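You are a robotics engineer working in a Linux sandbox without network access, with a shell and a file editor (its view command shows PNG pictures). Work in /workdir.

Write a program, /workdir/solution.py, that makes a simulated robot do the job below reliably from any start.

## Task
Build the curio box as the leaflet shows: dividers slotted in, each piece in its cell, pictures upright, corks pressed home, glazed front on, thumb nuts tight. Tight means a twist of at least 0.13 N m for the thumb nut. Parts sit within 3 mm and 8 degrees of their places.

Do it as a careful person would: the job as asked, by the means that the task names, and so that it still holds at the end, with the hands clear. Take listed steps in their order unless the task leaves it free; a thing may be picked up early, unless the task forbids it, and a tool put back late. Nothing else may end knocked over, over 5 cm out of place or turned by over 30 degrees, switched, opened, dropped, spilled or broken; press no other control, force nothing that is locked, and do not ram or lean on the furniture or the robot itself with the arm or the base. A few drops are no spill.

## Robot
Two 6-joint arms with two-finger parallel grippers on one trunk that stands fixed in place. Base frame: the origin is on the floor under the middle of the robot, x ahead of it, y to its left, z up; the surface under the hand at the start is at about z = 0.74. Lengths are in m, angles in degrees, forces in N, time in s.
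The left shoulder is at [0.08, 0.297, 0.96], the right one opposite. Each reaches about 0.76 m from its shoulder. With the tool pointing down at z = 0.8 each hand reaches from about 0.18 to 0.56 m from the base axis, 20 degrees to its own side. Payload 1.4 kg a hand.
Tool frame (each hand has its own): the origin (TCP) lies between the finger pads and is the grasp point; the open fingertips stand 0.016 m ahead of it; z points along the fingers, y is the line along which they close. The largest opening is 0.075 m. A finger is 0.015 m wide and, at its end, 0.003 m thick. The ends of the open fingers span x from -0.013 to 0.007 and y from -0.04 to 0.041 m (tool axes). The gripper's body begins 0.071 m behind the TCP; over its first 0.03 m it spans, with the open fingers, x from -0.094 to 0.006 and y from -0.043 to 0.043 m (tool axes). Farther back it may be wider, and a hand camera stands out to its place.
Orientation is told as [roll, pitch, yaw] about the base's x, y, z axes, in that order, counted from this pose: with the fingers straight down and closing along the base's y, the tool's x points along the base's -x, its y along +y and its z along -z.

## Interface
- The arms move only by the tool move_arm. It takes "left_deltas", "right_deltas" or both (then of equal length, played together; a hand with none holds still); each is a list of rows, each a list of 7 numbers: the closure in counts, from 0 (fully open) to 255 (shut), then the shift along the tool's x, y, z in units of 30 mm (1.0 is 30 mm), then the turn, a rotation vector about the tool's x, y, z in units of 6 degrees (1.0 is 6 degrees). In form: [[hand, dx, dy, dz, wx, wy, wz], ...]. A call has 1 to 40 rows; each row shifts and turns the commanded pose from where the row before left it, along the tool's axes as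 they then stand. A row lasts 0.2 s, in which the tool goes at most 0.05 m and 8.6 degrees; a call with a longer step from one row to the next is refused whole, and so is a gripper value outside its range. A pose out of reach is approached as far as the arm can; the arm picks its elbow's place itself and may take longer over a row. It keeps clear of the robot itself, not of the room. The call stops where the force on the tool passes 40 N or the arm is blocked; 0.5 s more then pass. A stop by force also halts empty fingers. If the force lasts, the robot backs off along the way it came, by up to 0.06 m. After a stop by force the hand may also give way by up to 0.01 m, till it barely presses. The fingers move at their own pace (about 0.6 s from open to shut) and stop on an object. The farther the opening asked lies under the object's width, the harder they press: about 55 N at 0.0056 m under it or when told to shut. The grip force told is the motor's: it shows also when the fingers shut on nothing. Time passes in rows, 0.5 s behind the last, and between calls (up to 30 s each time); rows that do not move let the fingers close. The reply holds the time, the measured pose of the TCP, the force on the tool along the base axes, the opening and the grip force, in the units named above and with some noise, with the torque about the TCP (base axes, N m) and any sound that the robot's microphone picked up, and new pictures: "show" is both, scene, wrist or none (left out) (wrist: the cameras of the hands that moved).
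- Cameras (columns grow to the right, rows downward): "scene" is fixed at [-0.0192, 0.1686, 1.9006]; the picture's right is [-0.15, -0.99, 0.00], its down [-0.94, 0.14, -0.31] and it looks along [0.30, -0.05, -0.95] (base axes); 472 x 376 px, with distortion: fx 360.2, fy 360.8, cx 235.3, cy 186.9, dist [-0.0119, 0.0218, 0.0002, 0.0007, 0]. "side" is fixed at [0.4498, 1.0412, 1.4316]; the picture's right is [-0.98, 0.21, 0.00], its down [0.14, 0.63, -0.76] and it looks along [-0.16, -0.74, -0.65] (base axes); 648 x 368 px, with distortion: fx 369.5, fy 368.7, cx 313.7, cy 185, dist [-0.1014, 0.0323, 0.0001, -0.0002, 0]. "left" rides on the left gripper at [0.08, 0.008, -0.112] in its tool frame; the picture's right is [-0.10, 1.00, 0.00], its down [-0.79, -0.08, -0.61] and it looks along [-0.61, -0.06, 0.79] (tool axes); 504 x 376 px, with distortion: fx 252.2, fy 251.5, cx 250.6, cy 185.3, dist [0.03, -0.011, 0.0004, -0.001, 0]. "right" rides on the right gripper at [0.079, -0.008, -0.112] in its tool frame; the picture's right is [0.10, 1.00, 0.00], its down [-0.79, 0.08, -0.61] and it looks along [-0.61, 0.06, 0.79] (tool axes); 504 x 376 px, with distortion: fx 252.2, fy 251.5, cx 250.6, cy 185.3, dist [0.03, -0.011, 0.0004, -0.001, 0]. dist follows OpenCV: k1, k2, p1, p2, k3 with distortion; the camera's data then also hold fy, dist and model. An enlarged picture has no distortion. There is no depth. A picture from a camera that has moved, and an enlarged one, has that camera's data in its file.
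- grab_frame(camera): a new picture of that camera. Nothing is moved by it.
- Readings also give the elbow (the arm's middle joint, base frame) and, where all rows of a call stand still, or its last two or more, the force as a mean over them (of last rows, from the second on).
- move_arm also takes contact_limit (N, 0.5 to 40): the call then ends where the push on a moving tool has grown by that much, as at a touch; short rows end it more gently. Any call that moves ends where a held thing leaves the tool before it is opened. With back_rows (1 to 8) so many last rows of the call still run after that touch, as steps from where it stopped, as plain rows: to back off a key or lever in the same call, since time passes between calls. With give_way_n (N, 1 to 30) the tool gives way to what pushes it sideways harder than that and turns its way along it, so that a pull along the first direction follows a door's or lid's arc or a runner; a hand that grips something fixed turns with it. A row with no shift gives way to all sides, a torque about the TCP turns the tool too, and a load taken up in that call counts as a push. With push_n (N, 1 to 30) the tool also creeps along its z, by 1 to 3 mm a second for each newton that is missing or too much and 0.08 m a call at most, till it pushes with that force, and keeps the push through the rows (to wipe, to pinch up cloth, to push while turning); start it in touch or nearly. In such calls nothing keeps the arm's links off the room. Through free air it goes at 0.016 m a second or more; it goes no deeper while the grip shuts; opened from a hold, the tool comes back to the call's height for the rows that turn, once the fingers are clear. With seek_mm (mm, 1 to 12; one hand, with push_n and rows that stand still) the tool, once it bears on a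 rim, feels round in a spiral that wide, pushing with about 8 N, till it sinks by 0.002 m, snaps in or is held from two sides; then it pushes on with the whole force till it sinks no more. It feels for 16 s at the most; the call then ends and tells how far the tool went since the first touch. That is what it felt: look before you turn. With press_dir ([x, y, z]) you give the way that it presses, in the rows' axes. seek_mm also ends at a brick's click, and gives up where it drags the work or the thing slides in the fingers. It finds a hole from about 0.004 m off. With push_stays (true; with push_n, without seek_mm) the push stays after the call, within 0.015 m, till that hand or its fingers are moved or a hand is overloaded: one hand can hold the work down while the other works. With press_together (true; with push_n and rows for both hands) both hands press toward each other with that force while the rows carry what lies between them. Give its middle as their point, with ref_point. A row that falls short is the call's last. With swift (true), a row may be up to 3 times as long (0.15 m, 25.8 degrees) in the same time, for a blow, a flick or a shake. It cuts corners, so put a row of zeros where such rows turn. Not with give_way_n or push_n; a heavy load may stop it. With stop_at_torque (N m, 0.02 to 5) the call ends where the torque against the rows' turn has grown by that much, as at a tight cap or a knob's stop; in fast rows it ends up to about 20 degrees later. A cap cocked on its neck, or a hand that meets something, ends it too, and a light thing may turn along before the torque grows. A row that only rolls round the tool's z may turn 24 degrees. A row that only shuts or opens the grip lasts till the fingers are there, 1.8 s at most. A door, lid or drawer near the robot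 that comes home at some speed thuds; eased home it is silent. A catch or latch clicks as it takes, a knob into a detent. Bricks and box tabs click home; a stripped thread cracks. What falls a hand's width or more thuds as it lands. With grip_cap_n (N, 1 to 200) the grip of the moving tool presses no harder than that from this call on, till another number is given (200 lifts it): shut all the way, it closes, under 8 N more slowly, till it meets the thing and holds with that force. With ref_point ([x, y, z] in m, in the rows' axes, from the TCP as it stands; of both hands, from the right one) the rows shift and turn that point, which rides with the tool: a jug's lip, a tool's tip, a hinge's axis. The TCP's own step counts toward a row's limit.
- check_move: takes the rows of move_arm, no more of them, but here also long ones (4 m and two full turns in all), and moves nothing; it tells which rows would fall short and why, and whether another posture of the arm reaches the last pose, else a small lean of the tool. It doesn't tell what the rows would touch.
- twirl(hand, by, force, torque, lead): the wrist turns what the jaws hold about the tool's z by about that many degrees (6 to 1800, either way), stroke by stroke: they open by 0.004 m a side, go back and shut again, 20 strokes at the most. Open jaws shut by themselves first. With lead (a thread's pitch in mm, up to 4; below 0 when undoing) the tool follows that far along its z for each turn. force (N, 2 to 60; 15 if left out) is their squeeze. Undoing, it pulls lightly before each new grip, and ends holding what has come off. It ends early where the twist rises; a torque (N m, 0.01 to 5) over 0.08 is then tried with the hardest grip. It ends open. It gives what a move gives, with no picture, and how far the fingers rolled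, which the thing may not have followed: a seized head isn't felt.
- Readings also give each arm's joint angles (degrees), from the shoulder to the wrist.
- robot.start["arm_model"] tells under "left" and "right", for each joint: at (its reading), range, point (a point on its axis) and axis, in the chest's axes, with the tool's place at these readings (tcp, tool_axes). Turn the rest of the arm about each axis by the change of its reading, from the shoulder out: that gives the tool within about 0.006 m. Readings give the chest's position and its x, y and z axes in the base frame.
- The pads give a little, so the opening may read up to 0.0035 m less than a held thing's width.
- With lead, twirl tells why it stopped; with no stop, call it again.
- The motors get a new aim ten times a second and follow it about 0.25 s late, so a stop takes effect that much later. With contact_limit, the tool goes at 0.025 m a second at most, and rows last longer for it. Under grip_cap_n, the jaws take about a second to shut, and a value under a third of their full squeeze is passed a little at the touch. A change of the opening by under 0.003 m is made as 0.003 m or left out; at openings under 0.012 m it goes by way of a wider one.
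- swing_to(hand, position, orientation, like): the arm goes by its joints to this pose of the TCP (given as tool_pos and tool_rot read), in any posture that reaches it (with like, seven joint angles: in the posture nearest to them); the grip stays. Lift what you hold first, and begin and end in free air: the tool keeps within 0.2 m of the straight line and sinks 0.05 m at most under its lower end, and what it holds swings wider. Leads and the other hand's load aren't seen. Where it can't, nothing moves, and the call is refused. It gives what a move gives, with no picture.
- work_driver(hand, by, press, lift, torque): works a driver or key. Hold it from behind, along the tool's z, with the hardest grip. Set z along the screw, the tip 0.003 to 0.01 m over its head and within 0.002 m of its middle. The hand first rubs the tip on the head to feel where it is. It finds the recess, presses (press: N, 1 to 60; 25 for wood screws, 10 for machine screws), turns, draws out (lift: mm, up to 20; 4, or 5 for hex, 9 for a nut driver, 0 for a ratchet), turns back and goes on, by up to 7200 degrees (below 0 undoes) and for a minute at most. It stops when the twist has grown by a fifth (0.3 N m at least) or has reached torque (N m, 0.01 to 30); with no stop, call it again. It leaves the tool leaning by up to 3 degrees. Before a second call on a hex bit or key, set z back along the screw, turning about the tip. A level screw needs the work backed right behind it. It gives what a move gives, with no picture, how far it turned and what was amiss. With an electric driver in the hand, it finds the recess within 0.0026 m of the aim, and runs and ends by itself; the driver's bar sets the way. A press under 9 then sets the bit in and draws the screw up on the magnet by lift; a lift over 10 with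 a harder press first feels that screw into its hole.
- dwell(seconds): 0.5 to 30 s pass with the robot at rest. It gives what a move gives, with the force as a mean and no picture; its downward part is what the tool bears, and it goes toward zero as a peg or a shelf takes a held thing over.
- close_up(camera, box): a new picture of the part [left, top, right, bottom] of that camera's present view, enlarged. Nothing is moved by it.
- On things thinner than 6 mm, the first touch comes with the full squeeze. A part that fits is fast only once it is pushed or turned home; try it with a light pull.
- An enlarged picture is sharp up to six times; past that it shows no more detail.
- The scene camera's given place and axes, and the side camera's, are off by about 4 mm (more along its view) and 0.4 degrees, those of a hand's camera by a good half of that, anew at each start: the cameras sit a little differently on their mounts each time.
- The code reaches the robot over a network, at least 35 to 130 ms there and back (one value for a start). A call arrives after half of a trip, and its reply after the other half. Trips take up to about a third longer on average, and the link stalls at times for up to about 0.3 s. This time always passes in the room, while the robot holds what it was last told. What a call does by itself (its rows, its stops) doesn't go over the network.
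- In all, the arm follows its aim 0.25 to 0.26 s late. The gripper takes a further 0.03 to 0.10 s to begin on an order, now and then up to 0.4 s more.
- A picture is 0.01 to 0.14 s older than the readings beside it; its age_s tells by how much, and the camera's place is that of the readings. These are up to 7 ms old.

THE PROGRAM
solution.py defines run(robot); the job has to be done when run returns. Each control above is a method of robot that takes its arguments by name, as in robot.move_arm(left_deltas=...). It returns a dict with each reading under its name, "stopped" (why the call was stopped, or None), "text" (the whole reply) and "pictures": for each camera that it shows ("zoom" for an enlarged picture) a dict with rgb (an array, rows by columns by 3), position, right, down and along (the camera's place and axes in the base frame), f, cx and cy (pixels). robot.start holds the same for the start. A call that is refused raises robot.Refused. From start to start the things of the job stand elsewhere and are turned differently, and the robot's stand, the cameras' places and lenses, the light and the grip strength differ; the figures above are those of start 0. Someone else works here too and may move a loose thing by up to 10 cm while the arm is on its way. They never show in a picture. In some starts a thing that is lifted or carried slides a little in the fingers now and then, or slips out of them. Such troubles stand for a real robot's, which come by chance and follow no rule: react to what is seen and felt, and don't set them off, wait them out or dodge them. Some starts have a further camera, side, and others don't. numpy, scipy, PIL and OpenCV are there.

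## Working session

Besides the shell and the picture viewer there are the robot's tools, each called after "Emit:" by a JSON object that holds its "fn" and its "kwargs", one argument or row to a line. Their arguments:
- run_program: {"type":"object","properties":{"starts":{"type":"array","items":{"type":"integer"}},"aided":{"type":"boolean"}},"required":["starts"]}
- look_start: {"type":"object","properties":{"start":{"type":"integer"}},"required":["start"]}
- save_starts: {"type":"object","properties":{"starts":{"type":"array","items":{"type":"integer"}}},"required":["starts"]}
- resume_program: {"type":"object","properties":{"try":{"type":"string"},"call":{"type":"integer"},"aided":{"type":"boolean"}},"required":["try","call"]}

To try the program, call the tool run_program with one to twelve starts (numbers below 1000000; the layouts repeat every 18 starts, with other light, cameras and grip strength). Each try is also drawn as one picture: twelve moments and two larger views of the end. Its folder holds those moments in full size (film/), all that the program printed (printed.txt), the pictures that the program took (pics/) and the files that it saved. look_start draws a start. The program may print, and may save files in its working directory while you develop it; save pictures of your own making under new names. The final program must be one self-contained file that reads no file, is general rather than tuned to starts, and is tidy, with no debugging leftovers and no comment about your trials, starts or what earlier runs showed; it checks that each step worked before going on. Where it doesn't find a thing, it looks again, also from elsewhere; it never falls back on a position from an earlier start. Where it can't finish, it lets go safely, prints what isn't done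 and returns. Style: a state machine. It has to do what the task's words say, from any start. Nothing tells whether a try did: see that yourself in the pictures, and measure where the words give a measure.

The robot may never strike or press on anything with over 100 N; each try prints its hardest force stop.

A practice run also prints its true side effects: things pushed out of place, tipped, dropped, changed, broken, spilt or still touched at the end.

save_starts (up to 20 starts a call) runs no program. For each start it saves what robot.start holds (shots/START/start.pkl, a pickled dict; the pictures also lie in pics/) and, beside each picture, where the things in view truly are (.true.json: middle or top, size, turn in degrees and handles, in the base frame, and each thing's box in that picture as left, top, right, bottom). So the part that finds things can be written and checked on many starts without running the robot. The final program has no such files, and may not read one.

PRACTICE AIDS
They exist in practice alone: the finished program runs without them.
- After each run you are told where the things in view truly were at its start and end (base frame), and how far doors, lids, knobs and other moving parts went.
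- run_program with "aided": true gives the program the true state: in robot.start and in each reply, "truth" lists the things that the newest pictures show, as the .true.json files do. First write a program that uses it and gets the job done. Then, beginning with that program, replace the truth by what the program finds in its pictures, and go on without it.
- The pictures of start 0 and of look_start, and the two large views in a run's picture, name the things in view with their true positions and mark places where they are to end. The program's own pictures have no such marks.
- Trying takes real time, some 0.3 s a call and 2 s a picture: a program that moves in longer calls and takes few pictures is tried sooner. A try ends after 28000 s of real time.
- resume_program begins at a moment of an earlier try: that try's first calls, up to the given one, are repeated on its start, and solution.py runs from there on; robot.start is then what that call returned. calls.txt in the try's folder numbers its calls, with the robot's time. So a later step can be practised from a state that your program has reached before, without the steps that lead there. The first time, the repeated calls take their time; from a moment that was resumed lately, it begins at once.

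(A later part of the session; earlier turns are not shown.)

```bash
cd /workdir && cat src/pb_job.py
```

```text
# ---------------------------------------------------------------------------------------------
# The job

PARKED = {side: np.array([sign * 80, 5, 94, 72, 0, 0]) * DEG for side, sign in zip(SIDES, (1, -1))}


def calibration_views(arm, case, terrain, count):
    """Joint readings, as different as can be, at which the hand's camera shows the case."""
    views = []
    for yaw, lean, bank, distance, x in itertools.product((0, -35, 35, -70, 70), (20, 0, 40), (0, -20, 20),
                                                          (0.22, 0.19, 0.26), (0, -0.06, 0.06)):
        axes = pointing(bearing(arm.side, case[:3, 3]) + yaw * DEG, lean * DEG, bank * DEG)
        pose = looking_at(arm, apply(case, [x, 0, 0.02]), axes, distance)
        q = arm.angles(pose)
        if arm.slack(q) > 4 * DEG and terrain.clearance(body_points(arm, q) - UP * 0.03, 12):
            views.append(q)
    chosen = views[:1]
    while len(chosen) < min(count, len(views)):
        chosen.append(max(views, key=lambda q: norm((chosen - q) * [3, 2, 1.5, 1, 1, 0.6]).min()))
    return chosen


def learn_from_view(arm, known):
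    """Takes the case and the fingers in the hand's picture into the calibration, which has had `known` such views."""
    calibration, picture, best = arm.calibration, arm.picture(), None
    for roll in (0, -3, 3, -6, 6) if known < 3 else (0,):
        start = picture.pose @ at(yaw=roll * DEG) @ inv(picture.pose) @ calibration.case()
        fit = Fit([picture], start, CASE, [TABLE, arm.hand()], [0.02] * 3 + [0.1] * 3, axes=arm.pose,
                  reach=56 if known < 2 else 30, rounds=(8, 6, 4, 3, 2, 2))
        best = fit if best is None or fit.score > best.score else best
        if best.score > 0.75:
            break
    note("  view", known, best.score, best.count, inv(arm.pose) @ best.pose @ inv(calibration.case()) @ arm.pose)  #D
    keep("view", picture, best, [TABLE, arm.hand()], best.score < 0.65)  #D
    if best.score < 0.65 or not calibration.update(arm.side, arm.q, best, calibration.case, [0.5 * MM] * 3 + [0.1 * DEG] * 3):
        return False
    picture.pose, ends, roots = arm.camera, finger_models(75, FINGER), finger_models(75)
    fit = Fit([picture], arm.pose, ends[:6] + ends[8:14], [TABLE, (arm.pose, roots[6:8] + roots[14:] + [PALM])],
              [0.004] * 3 + [0.002] * 3, reach=0 if known else 12)
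    note("  fingers", fit.score, inv(arm.pose) @ fit.pose)  #D
    if fit.score > 0.6:
        calibration.update(arm.side, arm.q, fit, lambda state: calibration.tool(arm.side, arm.q, state),
                           [0.3 * MM] * 3 + [5 * DEG] * 3)
    return True


class Job:
    """The state machine. Each state does one step, checks it, and returns the next state.

    `part` is the part in work, `route` its way, and `held` its pose in the tool's frame while it is in the jaws.
    """
    TRIES = 12

    def __init__(self, robot):
        self.robot, self.bench, self.calibration = robot, Bench(robot), Calibration()
        self.arms = [Arm(robot, side, self.calibration) for side in SIDES]
        self.part, self.route, self.held, self.origin, self.calibrated = self.bench.parts[0], None, None, None, False

    def run(self):
        state = self.survey
        state = resumed(self, state)  #D
        while state:
            try:
                entered(self, state)  #D
                state = state()
            except (Trouble, self.robot.Refused) as trouble:
                print(f"{self.part.name}: {trouble}")
                note("TROUBLE", self.part.name, str(trouble))  #D
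                state = self.retry(self.recover) if state != self.finish else None
            except Exception:  #D
                state = crashed(self)  #D
        undone = [part.name for part in self.bench.parts if not part.done]
        print("Not done: " + ", ".join(undone) if undone else "The curio box is built.")

    def retry(self, state, count=1):
        """Counts a try at the part in work, and leads on to this state while tries are left."""
        self.part.tries += count
        return state if self.part.tries <= self.TRIES else self.finish

    def other(self, arm):
        return self.arms[arm is self.arms[0]]

    def swing(self, arm, q):
        waypoints = plan_swing(arm, q, self.bench.terrain(), self.other(arm))
        if waypoints is None:
            raise Trouble(f"the {arm.side} arm has no free way")
        arm.swing(*waypoints, pause=2)

    def go(self, arm, pose):
        self.swing(arm, arm.angles(pose))

    def park(self, *arms):
        for arm in sorted(arms, key=lambda arm: -arm.pose[2, 3]):
            if np.abs(arm.q - PARKED[arm.side]).max() > 8 * DEG:
                self.swing(arm, PARKED[arm.side])
            if not arm.in_step or norm((arm.command - arm.reading)[:3, 3]) > 0.012:
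                arm.get_in_step()

    def look_from(self, arm, pose):
        self.park(self.other(arm))
        arm.jaws(0.075)
        self.go(arm, pose)

    def look_again(self, arms, points):
        """Brings a hand's camera to another view of these points, a new one with each try. Returns its arm, if there is one."""
        options = viewpoints(arms, points, self.bench.terrain(self.part))[:12]
        if not options:
            return None
        arm, pose = options[5 * self.part.tries % len(options)]
        self.look_from(arm, pose)
        return arm

    def hover(self):
        route = self.route
        self.park(self.other(route.arm))
        route.arm.jaws(0 if route.deed == "drag" else self.part.opening(route.touch), grip_cap_n=200)
        self.go(route.arm, raised(self.part.pose @ route.touch, 0.07 if route.deed == "drag" else HOVER))

    def take_hold(self):
        """Comes down on the part and shuts the jaws on it."""
        part, route, arm = self.part, self.route, self.route.arm
        self.origin = part.pose @ route.touch
        arm.settle(raised(self.origin, 0.027), 1.5 * MM, 3 * MM)
        arm.nudge(self.origin, pause=1)
        arm.settle(self.origin, 1.2 * MM)
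        note("  at grip", inv(self.origin) @ arm.pose, arm.force)  #D
        arm.jaws(0, grip_cap_n=40 if part.small else 200)
        note("  shut", arm.width / MM, arm.reply[arm.side + "_finger_force"], inv(self.origin) @ arm.pose, arm.force)  #D
        if not self.holds() or arm.width > part.width(route.grip) + 3 * MM:
            raise Trouble("the jaws haven't shut on it")

    def holds(self):
        return self.route.arm.width > max(self.part.width(self.route.grip) - 5 * MM, MM)

    def let_go(self, pose, opening=16 * MM):
        """Opens the jaws on a part that stands at this pose, and draws the hand up."""
        arm = self.route.arm
        arm.swing(inverse(arm.side, blend(arm.command, arm.reading, 0.7)))
        arm.jaws(max(arm.width + RELEASE + MM, opening))
        self.part.pose, self.held, arm.load = pose, None, NO_LOAD
        arm.line(raised(arm.pose, 0.06))

    def follow_case(self, before):
        """Keeps the route's end in the case, which stood at `before`."""
        if self.bench.in_case(self.bench.case @ inv(before) @ self.route.end):
            self.route = self.route._replace(end=self.bench.case @ inv(before) @ self.route.end)

    # The states

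    def survey(self):
        self.park(*self.arms)
        self.bench.survey(self.arms)
        if not self.calibrated:
            return self.calibrate
        return self.search if self.bench.missing() else self.choose

    def calibrate(self):
        bench = self.bench
        self.calibration.expect_case(bench.case)
        for arm in self.arms:
            self.park(self.other(arm))
            known = 0
            for q in calibration_views(arm, bench.case, bench.terrain(), 12):
                if known < 7:
                    self.swing(arm, q)
                    arm.swing(pause=6 if known < 2 else 0)
                    known += learn_from_view(arm, known)
            if known < 4:
                raise Trouble(f"the {arm.side} camera doesn't show the case")
        note("calibrated", inv(bench.case) @ self.calibration.case(), self.calibration.state[:20] / MM, self.calibration.state[20:40] / MM)  #D
        bench.move_all(self.calibration.case() @ inv(bench.case))
        self.calibrated = True
        return self.search if bench.missing() else self.choose

    def search(self):
        """Looks with the hands' cameras for the parts that the scene camera doesn't show."""
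        bench = self.bench
        for points in bench.blind_spots():
            wanted = [part for part in bench.missing() if part.small]
            for arm, pose in viewpoints(self.arms, points, bench.terrain())[:1] if wanted else ():
                self.look_from(arm, pose)
                picture = arm.picture()
                area = points[:, :2].mean(0) + np.array([[-0.15], [0.15]])
                view = Overview([picture], area, [PLATE, arm.hand(), (bench.leaflet, EASEL)])
                view.keep_to(bench.mat)
                view.hide(bench.covers(), 3)
                note("  search", points.mean(0) / MM, len(points))  #D
                keep("search", picture)  #D
                bench.assign(view, wanted)
        if bench.missing():
            bench.checked = [(pose, name) for pose, name in bench.checked if name]
        return self.choose

    def choose(self):
        """Takes up the next part of the leaflet, and of several like pieces the one that is easiest to get."""
        bench = self.bench
        waiting = [part for part in bench.parts if not part.done]
        if not waiting:
            return self.finish
        part = waiting[0]
        if part.name == "short divider":
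            part = max((twin for twin in waiting if twin.name == part.name), key=lambda twin: gap_xy(bench.case @ twin.goal, bench.rack))
        self.part = part
        if part.placed:
            return self.press if part.kind == "cork" else self.screw
        pieces = [twin for twin in waiting if twin.name == part.name and twin.pose is not None]
        if not pieces or bench.disturbed():
            return self.retry(self.survey)
        stages, routes = bench.stages(part), {}
        for piece in pieces:
            router = Router(self.arms, part, bench.case @ part.goal, bench.terrain(piece))
            route = router.best(piece.pose, stages)
            if route is None and part.small and not any(routes.values()):
                route = plan_drag(self.arms, part, piece.pose, router)
            note("  route", piece.pose[:2, 3] / MM, route and (route.cost, route.deed, route.arm.side, np.arccos(-route.grip[2, 2]) / DEG, route.grip[0, 3] / MM, np.arcsin(route.touch[2, 1]) / DEG, route.end[:2, 3] / MM))  #D
            routes[piece] = route
        stock, handle = [piece for piece in pieces if piece in bench.stock()], None
        if stock and (astray(bench.rack, bench.home) or not all(routes.values())):
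            handle = min(bench.stock(), key=lambda piece: piece.pose[0, 3])
            if not any(route for piece, route in routes.items() if piece is not handle):
                shift = plan_shift(self.arms, bench, handle, [piece for piece in stock if piece is not handle] or stock)
                note("  shift", shift and (shift.cost, inv(bench.home) @ shift.end @ inv(handle.pose) @ bench.rack, np.arcsin(shift.touch[2, 1]) / DEG))  #D
                if shift:
                    self.part, self.route = handle, shift
                    return self.approach
        options = [(route.cost - 20 * bench.in_case(piece.pose) + 50 * (route.deed == "drag" or piece is handle), route, piece)
                   for piece, route in routes.items() if route]
        if not options:
            print(f"{part.name}: it is out of reach")
            return self.retry(self.survey, 3)
        _, self.route, piece = min(options, key=lambda option: option[0])
        part.pose, piece.pose = piece.pose, part.pose
        return self.approach

    def approach(self):
        """Brings the hand over the part and measures it, from a second side if need be."""
        bench, part, route, arm, expected = self.bench, self.part, self.route, self.route.arm, self.part.pose
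        self.hover()
        found = bench.locate(arm, part)
        away = found is None and self.look_again([arm], apply(expected, part.outline[::1 + len(part.outline) // 12]))
        if away:
            found = bench.locate(arm, part)
        if found is None:
            if part.small:
                bench.checked.append((expected, None))
                part.pose = None
            return self.retry(self.survey)
        if found is not part or gap_yaw(part.pose, expected) > 12 * DEG or arm.slack(arm.angles(part.pose @ route.touch)) < DEG:
            return self.retry(self.choose)
        if away:
            self.hover()
        return {"drag": self.drag, "shift": self.shift}.get(route.deed, self.grip)

    def drag(self):
        """Draws a far part nearer, with a light touch on its far edge."""
        part, arm = self.part, self.route.arm
        start, way = part.pose @ self.route.touch, (self.route.end - part.pose)[:3, 3] * [1, 1, 0]
        note("  true", true_at(part.name, part.pose, self.robot))  #D
        arm.line(raised(start, 0.02))
        arm.settle(raised(start, 0.008), MM, 2 * MM)
        note("  at drag", inv(start) @ arm.pose, arm.force)  #D
        press = 3
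        arm.swing(*(arm.leaning(arm.angles(start), FINGERTIP, -UP * force) for force in np.linspace(0, press, 5)), pause=2)
        note("  touch", (arm.pose[:3, 3] - start[:3, 3]) / MM, arm.force, true_at(part.name, part.pose, self.robot))  #D
        before = arm.pose
        for share in np.arange(1, 4) / 3:
            arm.swing(*(arm.leaning(arm.angles(shifted(start, way * s)), FINGERTIP, -UP * press) for s in np.linspace(share - 1 / 3, share, 5)[1:]))
            note("  pulled", (arm.pose[:3, 3] - start[:3, 3]) / MM, arm.force, true_at(part.name, part.pose, self.robot))  #D
            keep("pull", arm.picture())  #D
        part.pose = levelled(shifted(part.pose, arm.pose[:3, 3] - before[:3, 3]))
        arm.line(raised(arm.pose, 0.01), raised(arm.pose, 0.06), step=15 * MM)
        note("  dragged", true_at(part.name, part.pose, self.robot))  #D
        return self.retry(self.choose)

    def shift(self):
        """Slides the rack over the mat, holding it by one of its dividers."""
        bench, part, route, arm = self.bench, self.part, self.route, self.route.arm
        seat, end = inv(bench.rack) @ part.pose, route.end @ route.touch
        end = shifted(end, (route.end - end @ inv(route.grip))[:3, 3] * [1, 1, 0] + 2 * MM * UP)
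        self.take_hold()
        note("  rack truth", true_rack(self.robot))  #D
        arm.line(end, step=8 * MM, turn=2 * DEG)
        arm.settle(end, 2 * MM, 4 * MM, 3)
        note("  shifted", inv(end) @ arm.pose, arm.force, arm.width / MM, true_rack(self.robot))  #D
        bench.move_rack(levelled(arm.pose @ inv(route.grip) @ inv(seat)))
        self.let_go(part.pose, 24 * MM)
        if not bench.find_rack(arm.picture(), [arm.hand()]):
            raise Trouble("the rack isn't where it was put")
        note("  rack truth", true_rack(self.robot))  #D
        return self.retry(self.choose)

    def grip(self):
        """Takes the part, lifts it and measures how it sits in the fingers."""
        bench, part, route, arm = self.bench, self.part, self.route, self.route.arm
        racked = part in bench.stock()
        self.take_hold()
        self.held = part.pinched(inv(arm.pose) @ part.pose, route.grip[:3, 1])
        part.pose, arm.load = None, apply(self.held, part.outline)
        if part.small:
            self.measure_held([0.002, 0.0005, 0.002, 0.01, 0.004, 0.01], (-4, -2, 2, 4))
        arm.line(raised(self.origin, HOVER + 0.012), step=10 * MM)
        if part.small:
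            self.measure_held([0.001, 0.0005, 0.001, 0.01, 0.004, 0.01], ())
        if not self.holds():
            raise Trouble("it hasn't come along")
        if racked:
            bench.find_rack(arm.picture(), [arm.hand(), (arm.pose @ self.held, part.bulk)])
        return self.carry()

    def carry(self):
        return self.put_down if self.route.deed == "stage" and self.part.small else self.insert

    def measure_held(self, sigma, depths):
        arm = self.route.arm
        fit = self.bench.close_fit(arm, arm.picture(), arm.pose, self.part, arm.pose @ self.held, sigma, depths=depths)
        note("  held", fit.score, fit.count, inv(arm.pose) @ fit.pose @ inv(self.held), "ideal", inv(arm.pose) @ fit.pose @ self.route.grip)  #D
        if fit.score > 0.45:
            self.held = inv(arm.pose) @ fit.pose

    def put_down(self):
        """Sets the part on the mat, from where it is taken again with another grip or by the other hand."""
        arm = self.route.arm
        target = self.route.end @ inv(self.held)
        self.go(arm, raised(target, HOVER))
        arm.settle(raised(target, 0.012), 2 * MM, 3 * MM)
        arm.settle(raised(target, -0.003), 2 * MM, MM, 4)
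        note("  down", inv(target) @ arm.pose, arm.force)  #D
        self.let_go(levelled(arm.pose @ self.held))
        return self.retry(self.choose)

    def insert(self):
        """Brings the part over its place and feeds it in."""
        bench, part, route, arm = self.bench, self.part, self.route, self.route.arm
        helper = None if part.small else self.other(arm)
        self.go(arm, raised(route.end, max(0.065, part.entry - part.goal[2, 3] + 0.04)) @ inv(self.held))
        tool, before = bench.sight(arm, [(arm.pose @ self.held, part.bulk)])[1], bench.case
        note("  over", inv(tool) @ arm.pose, bench.score)  #D
        if gap_xy(tool, arm.pose) > 5 * MM:
            bench.follow_case(arm, tool)
            self.follow_case(before)
        insertion = Insertion(bench, arm, helper, part, self.held, self.route.end)
        if helper:
            stand = insertion.helper_pose(bench.terrain())
            if stand is None:
                insertion.helper = None
            else:
                helper.jaws(0.075)
                self.go(helper, stand)
        insertion.look(wide=True)
        seated = insertion.slot_in() if part.kind == "divider" else insertion.drop_in()
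        self.held = insertion.held
        if not seated:
            if part.small:
                self.route = route._replace(deed="stage", end=self.origin @ inv(route.touch))
            raise Trouble("it doesn't go in")
        if part.kind == "nut":
            return self.start_nut
        self.let_go(insertion.goal)
        return self.check if route.deed == "insert" else self.retry(self.choose)

    def check(self):
        """Looks whether the part has stayed in its place, from a second side if it doesn't seem so."""
        bench, part = self.bench, self.part
        goal = bench.case @ part.goal

        def home(pose):
            return pose is not None and norm(apply(pose, part.points) - apply(goal, part.points)).max() < 3.5 * MM

        pose = bench.in_place(self.route.arm, part)
        note("  true", true_of(part.name, part.pose))  #D
        if not home(pose):
            top = apply(goal, part.points[part.points[:, 2] > part.points[:, 2].max() - MM])
            arm = self.look_again(self.arms, top + 3 * MM * UP)
            pose = bench.in_place(arm, part) if arm else pose
        if not home(pose):
            part.pose = pose
            raise Trouble("it isn't in its place")
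        part.pose, part.placed, part.done = goal, True, part.kind != "cork"
        return self.choose

    def press(self):
        """Presses a cork home."""
        bench, cork = self.bench, self.part
        top, terrain, options = apply(cork.pose, [0, 0, 0.016]), bench.terrain(), []
        for arm, lean, yaw in itertools.product(self.arms, (15, 25, 35), (0, -25, 25)):
            axes = pointing(bearing(arm.side, top) + yaw * DEG, lean * DEG)
            pose = frame(axes, top - axes @ FINGERTIP)
            options.append((strain(arm, raised(pose, 0.004), 0, terrain) + 0.2 * lean + 0.1 * abs(yaw) + (arm is not self.route.arm), arm, pose))
        cost, arm, pose = min(options, key=lambda option: option[0])
        note("  press with", cost, arm.side, np.arccos(-pose[2, 2]) / DEG, arm.angles(pose) / DEG)  #D
        if cost == np.inf:
            raise Trouble("no hand gets at it")
        self.park(self.other(arm))
        arm.jaws(0, grip_cap_n=200)
        self.go(arm, raised(pose, HOVER))
        if not press_cork(bench, arm, pose):
            raise Trouble("it hasn't gone home")
        cork.goal = at(*cork.goal[:2, 3], CORK_HOME * MM)
        cork.pose, cork.done = bench.case @ cork.goal, True
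        return self.choose

    def start_nut(self):
        """Gives a nut its first turn before the jaws let go of it."""
        bench, nut, arm = self.bench, self.part, self.route.arm
        self.held, arm.load, nut.pose, nut.placed = None, NO_LOAD, bench.case @ nut.goal, True
        bench.follow_case(arm, bench.sight(arm)[1])
        screwing = Screwing(bench, arm, nut, self.route.grip)
        if screwing.grasp():
            screwing.turn()
        screwing.back()
        return self.tighten(screwing)

    def screw(self):
        """Comes back to a nut that is on its stud."""
        arm = self.route.arm
        screwing = Screwing(self.bench, arm, self.part, self.route.grip)
        start = screwing.tool_at(0)
        self.park(self.other(arm))
        arm.jaws(NUT_OPENING)
        self.go(arm, raised(start, HOVER))
        arm.line(raised(start, 0.012))
        arm.settle(start)
        return self.tighten(screwing)

    def tighten(self, screwing):
        nut, arm, unseen = self.part, screwing.arm, 0
        for _ in range(int(3600 * DEG / screwing.angle)):
            unseen = 0 if screwing.measure() else unseen + 1
            if unseen > 3 or not screwing.grasp():
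                if unseen:
                    nut.pose, nut.placed = None, False
                raise Trouble("it isn't seen on its stud" if unseen else "the jaws have missed it")
            if screwing.turn():
                arm.jaws(NUT_OPENING)
                nut.goal = at(*nut.goal[:2, 3], NUT_SEATED * MM)
                nut.pose, nut.done = self.bench.case @ nut.goal, True
                arm.line(raised(arm.pose, 0.06), pause=2)
                arm.get_in_step()
                return self.choose
            screwing.back()
        raise Trouble("it doesn't get tight")

    def recover(self):
        """Draws the hands up. A part that is still held goes on its way; else the bench is surveyed anew."""
        if self.held is not None and not self.holds():
            self.held, self.route.arm.load = None, NO_LOAD
        for arm in sorted(self.arms, key=lambda arm: -arm.pose[2, 3]):
            with contextlib.suppress(Trouble):
                if arm.pose[2, 3] < TABLE_Z + 0.11:
                    if arm.closure == 255 and arm.width > MM and not len(arm.load):
                        arm.jaws(arm.width + 0.012)
                    arm.line(raised(arm.pose, 0.05))
                self.park(arm)
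        if self.held is None:
            return self.survey
        self.park(*self.arms)
        before = self.bench.case
        self.bench.find_case(self.bench.scene(), [PLATE] + [arm_body(arm) for arm in self.arms])
        self.follow_case(before)
        return self.carry()

    def finish(self):
        """Puts back what is still held, and takes the hands clear."""
        if self.held is not None:
            self.go(self.route.arm, raised(self.origin, HOVER))
            self.route.arm.settle(raised(self.origin, 0.015))
            self.route.arm.settle(self.origin, 1.5 * MM, tries=3)
            self.let_go(self.route.arm.pose @ self.held)
        self.park(*self.arms)


def run(robot):
    robot = Logged(robot)  #D
    Job(robot).run()
```

```bash
cd /workdir && cat src/p8_bench.py
```

```text
# ---------------------------------------------------------------------------------------------
# What is known of the bench

class Bench:
    """The poses of the case, the rack, the leaflet and the parts, and the ways to measure them.

    Of the fixed cameras, the one that looks down most steeply serves as the scene camera. `checked` lists the places
    that a hand's camera has looked at, each with the name of what it found there, or with None.
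    """

    def __init__(self, robot):
        self.robot, self.parts, pictures = robot, kit(), robot.start["pictures"]
        self.camera = min((name for name in pictures if name not in SIDES), key=lambda name: pictures[name]["along"][2])
        self.case = self.rack = self.home = self.leaflet = self.mat = self.spaces = self.unseen = None
        self.fix, self.checked = np.eye(4), []

    def missing(self):
        return [part for part in self.parts if part.pose is None]

    def others(self, but=None):
        return [part for part in self.parts if part is not but and part.pose is not None]

    def stock(self):
        """The dividers in the rack."""
        return [part for part in self.others() if part.kind == "divider"
                and (np.abs((inv(self.rack) @ part.pose)[:2, 3]) < [0.15, 0.048]).all()]

    def bodies(self, but=None, rack=True):
        parts = [part for part in self.others(but) if rack or part not in self.stock()]
        return [(self.case, CASE)] + [(self.rack, RACK)] * rack + [(part.pose, part.bulk) for part in parts]

    def covers(self):
        """All that stands on the mat, with the panes of the glazed front."""
        return self.bodies() + [(part.pose, FRONT_PANE) for part in self.others() if part.kind == "front"]

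    def terrain(self, but=None, rack=True):
        if self.leaflet is None:
            return Terrain([])
        return Terrain(self.bodies(but, rack), self.leaflet, self.mat)

    def marks(self):
        """The case with the large parts that are built in."""
        return CASE + [Posed(part.goal, solid) for part in self.parts if part.placed and not part.small
                       for solid in part.solids]

    def in_case(self, pose):
        return (np.abs((inv(self.case) @ pose)[:2, 3]) < [0.135, 0.072]).all()

    def rack_marks(self):
        """The rack with the dividers that are in it."""
        return RACK + [Posed(inv(self.rack) @ part.pose, solid) for part in self.stock() for solid in part.solids]

    def move_case(self, pose):
        for part in self.others() if self.case is not None else ():
            if self.in_case(part.pose):
                part.pose = pose @ inv(self.case) @ part.pose
        self.case = pose

    def move_rack(self, pose):
        if self.rack is None:
            self.rack = self.home = pose
            for part, (_, (x, y)) in zip(self.parts, RACK_SLOTS):
                part.pose = pose @ at(x * MM, y * MM, 5 * MM)
        for part in self.stock():
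            part.pose = pose @ inv(self.rack) @ part.pose
        self.rack = pose

    def move_all(self, change):
        """Corrects all that the scene camera has told."""
        self.fix, self.case, self.rack, self.home, self.leaflet = (
            change @ pose for pose in (self.fix, self.case, self.rack, self.home, self.leaflet))
        self.mat, self.spaces, self.unseen = (apply(change, points) for points in (self.mat, self.spaces, self.unseen))
        for part in self.others():
            part.pose = change @ part.pose

    def scene(self):
        picture = Picture(self.robot.grab_frame(camera=self.camera)["pictures"][self.camera])
        picture.pose = self.fix @ picture.told
        return picture

    def find_case(self, whole, hiding):
        """Finds the case in the scene picture. The first time, its size also tells the camera's true height."""
        view = Overview([whole], BENCH, hiding)
        view.keep_to(view.outline())
        contents = [Posed(part.goal, solid) for part in self.parts if part.placed and part.small for solid in part.solids]
        likeness, pose = view.find_large(self.marks() + contents, self.case)
        zoom = close_up(self.robot, self.camera, whole, apply(pose, block_hull((-160, 160), (-95, 95), (0, 60)).corners()))
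        fit = Fit([zoom], pose, self.marks(), [TABLE, (pose, contents)],
                  [0.005, 0.005, 0.01 if self.case is None else 1e-4, 1e-3, 1e-3, 0.03], reach=12)
        note("find_case", likeness, fit.score, inv(pose) @ fit.pose, inv(pose if self.case is None else self.case) @ fit.pose)  #D
        if likeness < 0.5 or fit.score < 0.35:
            raise Trouble("the case isn't found")
        if self.case is None:
            self.fix = levelled(fit.pose) @ inv(fit.pose)
            whole.pose = self.fix @ whole.told
        self.move_case(levelled(fit.pose))

    def find_leaflet(self, view, hiding):
        """Finds the leaflet, which faces the robot from behind the case."""
        fits = []
        for y in (-0.15, 0, 0.15):
            pose = on_table(self.case[0, 3] + 0.15, self.case[1, 3] + y)
            for reach, step in ((0.08, 4), (0.02, 2)):
                pose = view.match(pose, LEAFLET, reach, step)[1]
            fits.append(Fit(view.pictures[:1], pose, LEAFLET, [TABLE, (self.case, CASE), *hiding],
                            [0.01, 0.01, 0.001, 0.001, 0.001, 0.05], reach=8, blind=True))
        note("leaflet", [(fit.score, fit.count, fit.pose[:2, 3] / MM) for fit in fits])  #D
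        self.leaflet = levelled(max(fits, key=lambda fit: fit.score).pose)

    def survey(self, arms):
        """Finds everything that the scene camera shows."""
        whole, hiding = self.scene(), [PLATE] + [arm_body(arm) for arm in arms]
        self.find_case(whole, hiding)
        view = Overview(scan(self.robot, self.camera, whole, BENCH), BENCH, hiding)
        self.mat = view.outline()
        inland = cv2.erode(view.keep_to(self.mat), np.ones((21, 21)), borderValue=0) > 0
        self.spaces = view.points[::20, ::20][inland[::20, ::20]]
        view.hide([(self.case, self.marks())])
        likeness, rack = view.find_large(FULL_RACK if self.rack is None else self.rack_marks(), self.rack)
        if likeness < 0.5:
            raise Trouble("the rack isn't found")
        self.move_rack(rack)
        view.hide([(rack, FULL_RACK)], 3)
        front = next(part for part in self.parts if part.kind == "front")
        if not front.placed:
            likeness, pose = view.find_large(FRONT)
            front.pose = pose if likeness > 0.5 else None
            view.hide([(pose, FRONT_PANE)] * (likeness > 0.5), 3)
        if self.leaflet is None:
            self.find_leaflet(view, hiding)
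        view.hide([(self.leaflet, EASEL)], 3)
        self.unseen = view.points[::10, ::10][(inland & ~view.seen)[::10, ::10]]
        self.assign(view, [part for part in self.parts if part.small and not part.placed])

    def assign(self, view, parts):
        """Shares out the spots in a view among these parts. A part whose place is hidden stays where it was."""
        def known(spot):
            pose = max(spot.values(), key=lambda match: match[0])[1]
            return next((name for place, name in self.checked[::-1] if gap_xy(place, pose) < 0.012), "")

        spots = [spot for spot in view.find_small({part.name: part.solids for part in parts}) if known(spot) is not None]
        scores = np.full((len(parts), len(spots) + len(parts)), 0.58)
        for row, part in zip(scores, parts):
            row[:len(spots)] = [spot[part.name][0] + 0.3 * (known(spot) == part.name)
                                + 0.06 * (part.pose is not None and gap_xy(part.pose, spot[part.name][1]) < 0.02) for spot in spots]
        for part, column in zip(parts, linear_sum_assignment(scores, maximize=True)[1]):
            if column < len(spots):
                part.pose = spots[column][part.name][1]
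            elif part.pose is not None and view.share(view.seen, apply(part.pose, part.middle)) > 0.7:
                part.pose = None
        note("assign", len(spots), [p.name for p in parts if p.pose is None], np.sort(scores.max(1))[:3])  #D

    def disturbed(self):
        """Whether the scene picture shows bare mat where something should be. Small parts that are gone count as missing."""
        view = Overview([self.scene()], BENCH)
        gone = [part for part in self.others() if part.small and not part.placed
                and view.share(view.bare, apply(part.pose, part.middle)) > 0.65]
        for part in gone:
            note("gone", part.name, part.pose[:2, 3] / MM)  #D
            part.pose = None
        points = [apply(self.case, [x, y, 0.02]) for x in (-0.12, 0.12) for y in (-0.055, 0.055)]
        points += [apply(self.rack, [x, y, 0.012]) for x in (-0.135, 0.135) for y in (-0.03, 0.03)]
        points += [apply(part.pose, [x, y, 0.006]) for part in self.others() if part.kind == "front"
                   for x in (-0.133, 0.133) for y in (-0.07, 0.07)]
        shares = [view.share(view.bare, point) for point in points]
        if max(shares) > 0.4: note("disturbed", max(shares), points[int(np.argmax(shares))] / MM)  #D
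        return bool(gone) or max(shares) > 0.65

    def sight(self, arm, hiding=(), fix=None):
        """A picture of the hand's camera and the tool's pose, both set right by the case that it shows, or else by `fix`."""
        picture = arm.picture()
        scenery = [TABLE, arm.hand(), *hiding] + [(part.pose, part.bulk) for part in self.parts if part.placed and part.small]
        best = None
        for reach in (9, 26):
            fit = Fit([picture], self.case, self.marks(), scenery, np.array([0.004] * 3 + [0.01] * 3) * reach / 9,
                      axes=arm.pose, reach=reach, rounds=(4, 3, 2, 2))
            best = fit if best is None or fit.score > best.score + 0.05 else best
            if best.score > 0.55:
                break
        self.score = best.score, best.count  #D
        if best.score < 0.45: keep("sight", picture, best, scenery)  #D
        if best.score > (0.3 if fix is None else 0.4):
            fix = self.case @ inv(best.pose)
        elif fix is None:
            raise Trouble("the hand's camera doesn't show the case where it was")
        picture.pose = fix @ picture.pose
        return picture, fix @ arm.pose

    def follow_case(self, arm, tool, share=1.0):
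        """Moves the case toward where the arm's readings put it, given the tool's pose from a sight."""
        self.move_case(blend(self.case, levelled(frame(self.case[:3, :3], (arm.pose @ inv(tool) @ self.case)[:3, 3])), share))

    def close_fit(self, arm, picture, tool, part, pose, sigma, axes=None, scenery=(), depths=(-4, -2, 2, 4)):
        """Fits a small part to a close-up. `sigma` holds in the tool's axes unless others are given."""
        zoom = close_up(self.robot, arm.side, picture, part.around(pose, 1.3))
        middle, scenery = apply(pose, part.middle), [arm.hand(tool, 1.0), *scenery]
        variants = [shifted(pose, unit(middle - zoom.pose[:3, 3]) * depth * MM) for depth in depths]
        fit = Fit([zoom], pose, part.bulk, scenery, sigma, axes=frame(tool[:3, :3] if axes is None else axes, middle),
                  reach=24, blind=True, rounds=(5, 4, 3, 2), variants=variants)
        keep("close", zoom, fit, scenery, fit.score < 0.5)  #D
        return fit

    def find_rack(self, picture, hiding):
        """Measures the rack in a picture of a hand's camera. Tells whether it shows it standing on the mat."""
        around = [self.rack @ at(x * MM, y * MM, 0, turn * DEG)
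                  for x in (-14, 0, 14) for y in range(-18, 19, 6) for turn in range(-6, 7, 3)]
        fits = []
        for reach, variants in ((14, ()), (8, around)):
            if not fits or fits[0].score < 0.55:
                fits.append(Fit([picture], self.rack, self.rack_marks(), [TABLE, *hiding], [0.01, 0.01, 1e-4, 1e-3, 1e-3, 0.05],
                                reach=reach, variants=variants))
        fit = max(fits, key=lambda fit: fit.score)
        note("  rack", [fit.score for fit in fits], fit.count, inv(self.rack) @ fit.pose, "home", inv(self.home) @ fit.pose)  #D
        keep("rack", picture, fit, [TABLE, *hiding], fit.score < 0.6)  #D
        if fit.score > 0.35:
            self.move_rack(levelled(fit.pose))
        return fit.score > 0.35

    def guesses(self, arm, picture, part):
        """What may stand at a small part's place on the mat: the likeliest parts, one of a kind, with their poses."""
        here, best = levelled(part.pose), {}
        view = Overview([picture], here[:2, 3] + np.array([[-0.09], [0.09]]), [arm.hand(), (self.rack, RACK), (self.case, CASE)])
        for rival in {rival.name: rival for rival in self.parts + [part] if rival.small and not rival.placed}.values():
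            if rival.kind == "block":
                drawn, pose = read_block(picture, here, rival.name, 17, range(-42, 43, 6))
                likeness = (drawn + view.match(pose, rival.solids, 3 * MM)[0]) / 2
            else:
                likeness, pose = view.match(here, rival.solids, 0.016)
            likeness += 0.03 * (rival is part) + 0.07 * (rival.kind == part.kind)
            if likeness > best.get(rival.kind, [0.55])[0]:
                best[rival.kind] = likeness, rival, pose
        note("  locate", part.name, [(g[1].name, g[0], (inv(here) @ g[2])[:2, 3] / MM) for g in best.values()])  #D
        ranked = sorted(best.values(), key=lambda guess: -guess[0])
        return [(rival, pose) for likeness, rival, pose in ranked if likeness > ranked[0][0] - 0.12 or rival.kind == part.kind]

    def hover_fit(self, arm, picture, part, pose):
        scenery = [TABLE, arm.hand()] + (self.bodies(part) if not part.small or self.in_case(pose) else [(self.case, CASE)])
        sigma = [0.002 if part.kind == "divider" else 0.006, 0.006, 0.001, 0.002, 0.002, 1e-4 if part.turns is ROUND else 0.05]
        fit = Fit([picture], pose, part.solids, scenery, sigma, reach=16 if part.kind == "front" else 6)
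        note("  hover", fit.score, fit.count, inv(pose) @ fit.pose)  #D
        keep("hover", picture, fit, scenery, fit.score < 0.4)  #D
        return fit

    def verify(self, arm, picture, part, guesses):
        """The best fit of a small part to a close-up, from these guesses at its pose."""
        rough = sorted((self.hover_fit(arm, picture, part, pose) for pose in guesses), key=lambda fit: -fit.score)
        tried, fits = [], []
        for pose in [fit.pose for fit in rough] + guesses[:1]:
            if all(fit.score < 0.7 and gap_xy(pose, other) > 1.5 * MM for fit, other in zip(fits, tried)):
                tried.append(pose)
                fits.append(self.close_fit(arm, picture, arm.pose, part, pose, [0.003] * 3 + [0.002, 0.002, 1e-4 if part.turns is ROUND else 0.03],
                                           np.eye(3), self.bodies(part) if self.in_case(pose) else ()))
                note("  close", fits[-1].score, fits[-1].count, inv(pose) @ fits[-1].pose)  #D
        return max(fits, key=lambda fit: fit.score)

    def locate(self, arm, part):
        """Measures a part with the hand's camera. Returns the part that it turns out to be, or None where it shows none."""
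        picture = arm.picture()
        if not part.small:
            if part in self.stock() and not self.find_rack(picture, [arm.hand()]):
                return None
            fit = self.hover_fit(arm, picture, part, part.pose)
            if fit.score < 0.4:
                return None
            part.pose = fit.pose
            return part
        inside = self.in_case(part.pose)
        for found, guess in [(part, part.pose)] if inside else self.guesses(arm, picture, part):
            fit = self.verify(arm, picture, found, [guess] + [levelled(part.pose)] * (not inside and found.kind != "block"))
            if fit.score > (0.45 if found.kind == "block" else 0.55):
                if found.kind == "reel":
                    name = read_reel(fit.views[0].picture, fit.pose)
                    found = next((reel for reel in self.parts if reel.name == name and not reel.placed), found)
                self.checked.append((fit.pose, found.name))
                part.pose, found.pose = found.pose, fit.pose
                return found
        return None

    def in_place(self, arm, part):
        """Where the hand's camera shows a part that should be in its place; None where it doesn't show it there."""
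        picture, tool = self.sight(arm)
        goal = self.case @ part.goal
        if part.small:
            fit = self.close_fit(arm, picture, tool, part, goal, [0.002] * 3 + [0.02, 0.02, 0.02 if part.kind == "block" else 1e-4],
                                 np.eye(3), self.bodies(part), ())
        else:
            scenery = [TABLE, arm.hand(tool)] + self.bodies(part)
            fit = Fit([picture], goal, part.solids, scenery, [0.001, 0.001, 0.003, 0.01, 0.02, 0.005], reach=5)
            keep("check", picture, fit, scenery, fit.score < 0.5)  #D
        note("  offset", fit.score, fit.count, inv(goal) @ fit.pose, self.score)  #D
        return fit.pose if fit.score > 0.3 else None

    def blind_spots(self):
        """Groups of points on the free mat that the scene camera hasn't shown, the largest first."""
        terrain = Terrain(self.covers(), self.leaflet, self.mat)
        points, groups = np.array([point for point in self.unseen if terrain.clearance(point[None] - 8 * MM * UP, 7)]), []
        while len(points) > 3:
            near = norm(points[:, None] - points) < 0.09
            near = near[near.sum(1).argmax()]
            groups.append(points[near][::1 + near.sum() // 12])
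            points = points[~near]
        return groups

    def stages(self, part):
        """Places to put a part down on its way: free slots for a short divider, free spots on the mat for a small part."""
        if part.name == "short divider":
            return [self.case @ twin.goal for twin in self.parts if twin.name == part.name and twin is not part
                    and not any(gap_xy(other.pose, self.case @ twin.goal) < 0.01 for other in self.others() if other.name == part.name)]
        terrain, spots = self.terrain(), []
        disc = np.array([[r * np.cos(a), r * np.sin(a), 0.002] for r in (0.008, 0.02, 0.032) for a in ROUND])
        for x, y, _ in sorted(self.spaces, key=lambda space: norm(space[:2] - [0.33, 0])) if part.small else ():
            if len(spots) < 20 and terrain.clearance(apply(on_table(x, y), disc), 7):
                spots.append(on_table(x, y))
        return [spot @ at(yaw=yaw) for spot in spots for yaw in (ROUND[::2] if part.kind == "block" else [0])]
```

```bash
cd /workdir && cat src/p6_parts.py
```

```text
# ---------------------------------------------------------------------------------------------
# The parts, and ways to grip and move them

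HOVER, RELEASE = 45 * MM, 7 * MM
ROUND = np.arange(24) * 15 * DEG
LEANS = np.array([20, 10, 30, 0, 40, -10, 48, -20]) * DEG
FINGERTIP = np.array([5, 0, 16]) * MM
NUT_OPENING, NUT_CAUGHT, NUT_SEATED, CORK_HOME = 32 * MM, 53.1, 48.4, 23.5


class Part:
    """One piece of the kit. `goal` is its pose in the case, `entry` the height at which it meets its seat,
    `tips` how far over its foot the fingertips stay, and `turns` the turns that leave it the same."""

    def __init__(self, name, solids, goal, entry, tips, widths, turns, bulk=None):
        self.name, self.kind, self.solids, self.bulk = name, name.split()[-1], solids, bulk or solids
        self.goal, self.entry, self.tips = at(*np.array(goal[:3]) * MM, *goal[3:]), entry * MM, tips * MM
        self.widths, self.turns = np.array(widths) * MM, turns
        self.small = self.kind not in ("divider", "front")
        self.points = np.vstack([solid.corners() for solid in self.bulk])
        self.outline = self.points[::4] if self.small else np.vstack([solid.edges(np.ones(3))[0] for solid in solids])[::4]
        self.middle = (self.points.min(0) + self.points.max(0)) / 2
        self.pose, self.placed, self.done, self.tries = None, False, False, 0

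    def width(self, grip):
        return grip[:2, 1] ** 2 @ self.widths / norm(grip[:2, 1]) ** 2

    def opening(self, grip):
        """How wide the jaws come down on it."""
        return self.width(grip) + 14 * MM * (1 + abs(grip[2, 1]))

    def around(self, pose, factor):
        return apply(pose, (self.points - self.middle) * factor + self.middle)

    def pinched(self, held, across):
        """Its pose in the tool's frame, squared up and centred by the jaws, which close along `across` in its frame."""
        if self.kind != "front":
            held = frame(rot(np.cross(held[:3, :3] @ across, [0, 1, 0]))) @ held
        return shifted(held, [0, -apply(held, self.middle)[1], 0])

    def grips(self, banks=(0, -4, 4)):
        """Ways to hold it: how little each is liked, the tool's pose in the part's frame as it closes, and the
        pose that it has afterwards. These differ where a banked hand takes a divider that then tips into line."""
        yaws = np.arange(4) * np.pi / 2 if self.kind == "block" else [0.0]
        shifts = np.array([0, -0.25, 0.25, -0.5, 0.5, -0.72, 0.72]) * self.points[:, 0].max()
        for yaw, lean, shift, bank in itertools.product(yaws, LEANS, *((shifts, banks) if self.kind == "divider" else ([0], [0]))):
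            cost = ((lean - 15 * DEG) / (25 * DEG)) ** 2 + (shift / 0.04) ** 2 + 0.3 * (len(yaws) > 1 and np.cos(yaw) > 0.5)
            grip, pivot = grip_at(yaw, lean, self.tips, shift), at(z=self.tips + 5 * MM)
            yield cost + abs(bank) / 2, pivot @ frame(rot_x(bank * DEG)) @ inv(pivot) @ grip, grip


def grip_at(yaw, lean, tips, shift=0.0):
    """The tool over a point on the x axis, with the lowest corner of its fingertips at the height `tips`."""
    axes = pointing(yaw, lean)
    height = tips + 5 * MM * np.cos(lean) + 6 * MM * abs(np.sin(lean))
    return frame(axes, np.array([shift, 0, height]) - axes[:, 2] * 11 * MM)


def kit():
    """The parts in the leaflet's order."""
    both = np.array([0, np.pi])
    parts = [Part("long divider", LONG_DIVIDER, (0, 0, FLOOR), RIM, 22, (3, 3), both)]
    parts += [Part("short divider", SHORT_DIVIDER, (x, 0, FLOOR, np.pi / 2), RIM, 22, (3, 3), both) for x in (-64, 0, 64)]
    parts += [Part(f"{name} jar", jar_model(colour), (*CELLS[f"{name} jar"], FLOOR), SEAT_TOP, 9, (28, 28), ROUND, GLASS)
              for name, colour in PIGMENT.items()]
    parts += [Part("cork", CORK, (*CELLS[f"{name} jar"], CORK_HOME + 1.7), FLOOR + 23, 8, (23, 23), ROUND)
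              for name in PIGMENT]
    parts += [Part(f"{name} reel", reel_model(colour), (*CELLS[f"{name} reel"], FLOOR), PEG_TOP, 10, (25, 25), ROUND)
              for name, colour in THREAD.items()]
    parts += [Part(f"{name} block", [slab(30, 40, 0, 26, colour, dim(colour, 0.65), step=2 * MM)],
                   (*CELLS[f"{name} block"], FLOOR), SEAT_TOP, 10, (30, 40), [0.0]) for name, colour in PAINT.items()]
    parts += [Part("glazed front", FRONT, (0, 0, RIM), STUD_TOP, 11, (20, 20), both)]
    parts += [Part("thumb nut", NUT, (x, y, NUT_CAUGHT), STUD_TOP + 1, 4.5, (20, 20), ROUND) for x, y in STUDS]
    return parts


def strain(arm, pose, opening, terrain, rise=HOVER):
    """How awkward it is to come down to this tool pose with this opening; infinite where it can't be done."""
    q = inverse(arm.side, pose)
    if (q < JOINT_LOW).any() or (q > JOINT_HIGH).any():
        return np.inf
    q = arm.angles(pose)
    room = arm.slack(q)
    room = min(room, arm.slack(arm.angles(raised(pose, rise)))) if room > 3 * DEG else room
    if room < 3 * DEG:
        return np.inf
    clearance = terrain.clearance(np.vstack([apply(pose, hand_points(int(opening / MM))), arm_points(arm, q)]))
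    return 15 * DEG / room + 5 / clearance + 0.3 * q[5] ** 2 + q[0] ** 4 if clearance else np.inf


def easiest(arm, poses, opening, terrain):
    return min(((strain(arm, pose, opening, terrain), pose) for pose in poses), key=lambda option: option[0])


def stroke(arm, nut, grip, terrain):
    """The cost of screwing down a nut with this grip, the tool's pose as a stroke begins, and the stroke's angle."""
    ahead = bearing(arm.side, nut[:3, 3]) + np.arctan2(grip[0, 1], grip[1, 1])
    poses = [at(*nut[:3, 3], ahead + a * DEG) @ grip for a in range(100, -101, -10)]
    good = "".join("x" if strain(arm, pose, NUT_OPENING, terrain, 0.03) < 5.5 else " " for pose in poses)
    longest = max(good.split(" "), key=len)
    if len(longest) < 5:
        return np.inf, poses[0], 0.0
    return 60 / (len(longest) - 1) - 3, poses[good.index(longest)], (len(longest) - 1) * 10 * DEG


class Route(NamedTuple):
    """One handling of a part: the tool's pose in the part's frame as it takes hold and afterwards, and the part's
    pose at the end. The `deed` is to "insert" it, to "stage" it on its way there, to "drag" it nearer, or to "shift"
    the rack by it."""
    cost: float
    deed: str
    arm: Arm
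    touch: np.ndarray
    grip: np.ndarray
    end: np.ndarray = None


def cheapest(routes):
    return min((route for route in routes if route.cost < np.inf), key=lambda route: route.cost, default=None)


def nearest_arm(arms, pose):
    return min(arms, key=lambda arm: norm(pose[:2, 3] - SHOULDER[arm.side][:2]))


class Router:
    """Finds the easiest way to get a part from where it is to its goal."""
    EASY, DETOUR = 9.0, 4.0

    def __init__(self, arms, part, goal, terrain):
        self.part, self.terrain = part, terrain
        self.ways = [(arm, *grip) for arm in arms for grip in part.grips()]
        ends = {}
        for arm, _, _, grip in self.ways:
            if (arm, grip.tobytes()) not in ends:
                ends[arm, grip.tobytes()] = (stroke(arm, goal, grip, terrain)[:2] if part.kind == "nut"
                                             else self.reach(arm, goal, grip, part.width(grip) + RELEASE))
        self.ends = [ends[arm, grip.tobytes()] for arm, _, _, grip in self.ways]

    def reach(self, arm, pose, grip, opening=None):
        poses = [pose @ at(yaw=turn) @ grip for turn in self.part.turns]
        return easiest(arm, poses, opening or self.part.opening(grip), self.terrain)

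    def picks(self, pose):
        """For each way of holding, the route that lifts the part from this pose and leads nowhere yet."""
        routes = []
        for arm, cost, touch, grip in self.ways:
            effort, tool = self.reach(arm, pose, touch)
            if effort < np.inf and self.part.small:
                eye = (raised(tool, HOVER) @ arm.calibration.mounts[arm.side])[:3, 3]
                effort += 5 * (not self.terrain.shows(eye, apply(pose, self.part.middle)))
            turn = inv(pose) @ tool @ inv(touch)
            routes.append(Route(cost + effort, "insert", arm, turn @ touch, turn @ grip))
        return routes

    def best(self, pose, stages):
        """The best route from this pose, by way of one of the `stages` if need be; None if there is none."""
        picks = self.picks(pose)
        best = min((pick._replace(cost=pick.cost + cost, end=tool @ inv(pick.grip)) for pick, (cost, tool) in zip(picks, self.ends)),
                   key=lambda route: route.cost)
        firsts = sorted((pick for pick in picks if pick.cost < np.inf), key=lambda pick: pick.cost)[:4 if self.part.small else None]
        lasts = sorted(((way[1] + end[0], way[0], way[3]) for way, end in zip(self.ways, self.ends)
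                        if end[0] < np.inf and np.allclose(way[2], way[3])), key=lambda last: last[0])[:4]
        for stage in stages if best.cost > self.EASY and firsts and lasts else ():
            rest = self.DETOUR + 3 * gap_xy(stage, pose) + min(
                cost + self.reach(arm, stage, grip)[0] for cost, arm, grip in lasts)
            for first in firsts:
                if first.cost + rest < best.cost:
                    cost, tool = self.reach(first.arm, stage, first.grip)
                    if first.cost + cost + rest < best.cost:
                        best = first._replace(cost=first.cost + cost + rest, deed="stage", end=tool @ inv(first.grip))
        return cheapest([best])


def plan_drag(arms, part, pose, router):
    """The best way to draw a part nearer with the shut fingertips on its far edge; None if there is none."""
    arm = nearest_arm(arms, pose)
    ahead, rim = bearing(arm.side, pose[:3, 3]), apply(frame(pose[:3, :3]), part.points)
    rim = rim[rim[:, 2] > rim[:, 2].max() - 0.5 * MM]
    sides = ConvexHull(rim[:, :2]).equations
    footprint = apply(pose, np.vstack([solid.edges(np.ones(3))[0] for solid in part.bulk]) * [1, 1, 0] + 2 * MM * UP)
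    options = []
    for aside, length in itertools.product((0, -20, 20, -40, 40, -60, 60), (0.02, 0.035, 0.05, 0.07)):
        back = toward(ahead + aside * DEG)
        if not all(router.terrain.clearance(footprint - back * gone, 4) for gone in np.arange(0.01, length + 0.005, 0.005)):
            continue
        end = shifted(pose, -back * length)
        later = min(12 + 100 * (norm(end[:2, 3] - SHOULDER[arm.side][:2]) - 0.6), *(pick.cost for pick in router.picks(end)))
        edge = 1 / np.max(sides[:, :2] @ back[:2] / -sides[:, 2])
        for lean, roll, overhang in itertools.product((45, 52, 58, 63, 68), (-60, 60, -90, 90), (4 * MM, -7 * MM)):
            axes = pointing(ahead, lean * DEG) @ rot_z(roll * DEG)
            contact = np.array([6.5 * MM * (abs(roll) < 80), -np.sign(roll) * 2.5 * MM, 14 * MM - max(overhang, 0)])
            tool = frame(axes, pose[:3, 3] + back * (edge + min(overhang, 0)) + UP * rim[0, 2] - axes @ contact)
            effort = max(strain(arm, shifted(tool, -back * gone), 0, router.terrain, 0.03) for gone in (0, length / 2, length))
            if overhang > 0 or part.kind != "jar":
                cost = later + effort + 3 * (overhang < 0) + (aside / 40) ** 2 + 20 * length
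                options.append(Route(cost, "drag", arm, inv(pose) @ tool, inv(pose) @ tool, end))
    return cheapest(options)


def astray(pose, home, share=1.0):
    return gap_xy(pose, home) > 0.043 * share or gap_yaw(pose, home) > 26.5 * DEG * share


def plan_shift(arms, bench, handle, wanted):
    """The least move of the rack after which the dividers, or at least a `wanted` one, can be lifted straight out;
    None if there is none. The last divider has to leave the rack near its home."""
    arm, stock, terrain = nearest_arm(arms, bench.rack), bench.stock(), bench.terrain(rack=False)
    outline = RACK[0].edges(None)[0] * [1, 1, 0] + 2 * MM * UP
    spare = at(*toward(bearing(arm.side, bench.rack[:3, 3])) * 4 * MM)
    holds, beside = {}, {part: Terrain([(bench.rack, RACK)] + [(other.pose, other.bulk) for other in stock if other is not part])
                         for part in stock}
    for part in stock:
        routers = [Router([arm], part, bench.case @ twin.goal, terrain) for twin in bench.parts if twin.name == part.name and not twin.done]
        ways = [way for way, *ends in zip(routers[0].ways, *(router.ends for router in routers)) if min(end[0] for end in ends) < np.inf]
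        tools = (part.pose @ at(yaw=turn) @ way[2] for way in ways for turn in part.turns)
        holds[part] = [inv(bench.rack) @ tool for tool in tools if beside[part].clearance(apply(tool, hand_points(18)), 2)]

    @functools.lru_cache(maxsize=None)
    def frees(move, part):
        return all(any(strain(arm, spare @ racks[move] @ at(yaw=turn * DEG) @ hold, 18 * MM, terrain) < np.inf for hold in holds[part])
                   for turn in (-2.5, 2.5))

    def distance(rack):
        return (sum(share * (gap_xy(rack, pose) + 0.09 * gap_yaw(rack, pose)) for share, pose in ((1, bench.rack), (0.5, bench.home)))
                + 0.08 * astray(rack, bench.home, 0.91))

    racks = sorted((shifted(bench.home, [x * MM, y * MM, 0]) @ at(yaw=turn * DEG)
                    for x in range(-91, 8, 7) for y in range(-60, 61, 15) for turn in range(-48, 49, 4)), key=distance)
    racks = [rack for rack in racks if len(stock) > 1 or not astray(rack, bench.home, 0.91)]
    for (need, parts), (move, rack) in itertools.product(((all, stock), (any, wanted)), enumerate(racks)):
        path = [blend(bench.rack, rack, share) for share in np.linspace(1, 0, 7)]
        if all(terrain.clearance(apply(pose, outline), 4) for pose in path[:-2]) and need(frees(move, part) for part in parts):
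            seats, options = [pose @ inv(bench.rack) @ handle.pose for pose in path[::3]], []
            for (cost, touch, grip), turn in itertools.product(handle.grips(range(-28, 29, 7)), handle.turns):
                touch, grip = at(yaw=turn) @ touch, at(yaw=turn) @ grip
                for seat in seats:
                    cost += strain(arm, seat @ touch, handle.opening(touch), terrain) / 3 if cost < np.inf else 0
                if cost < np.inf and beside[handle].clearance(apply(handle.pose @ touch, hand_points(int(handle.opening(touch) / MM))), 2):
                    options.append(Route(cost, "shift", arm, touch, grip, seats[0]))
            if options:
                return cheapest(options)
    return None
```

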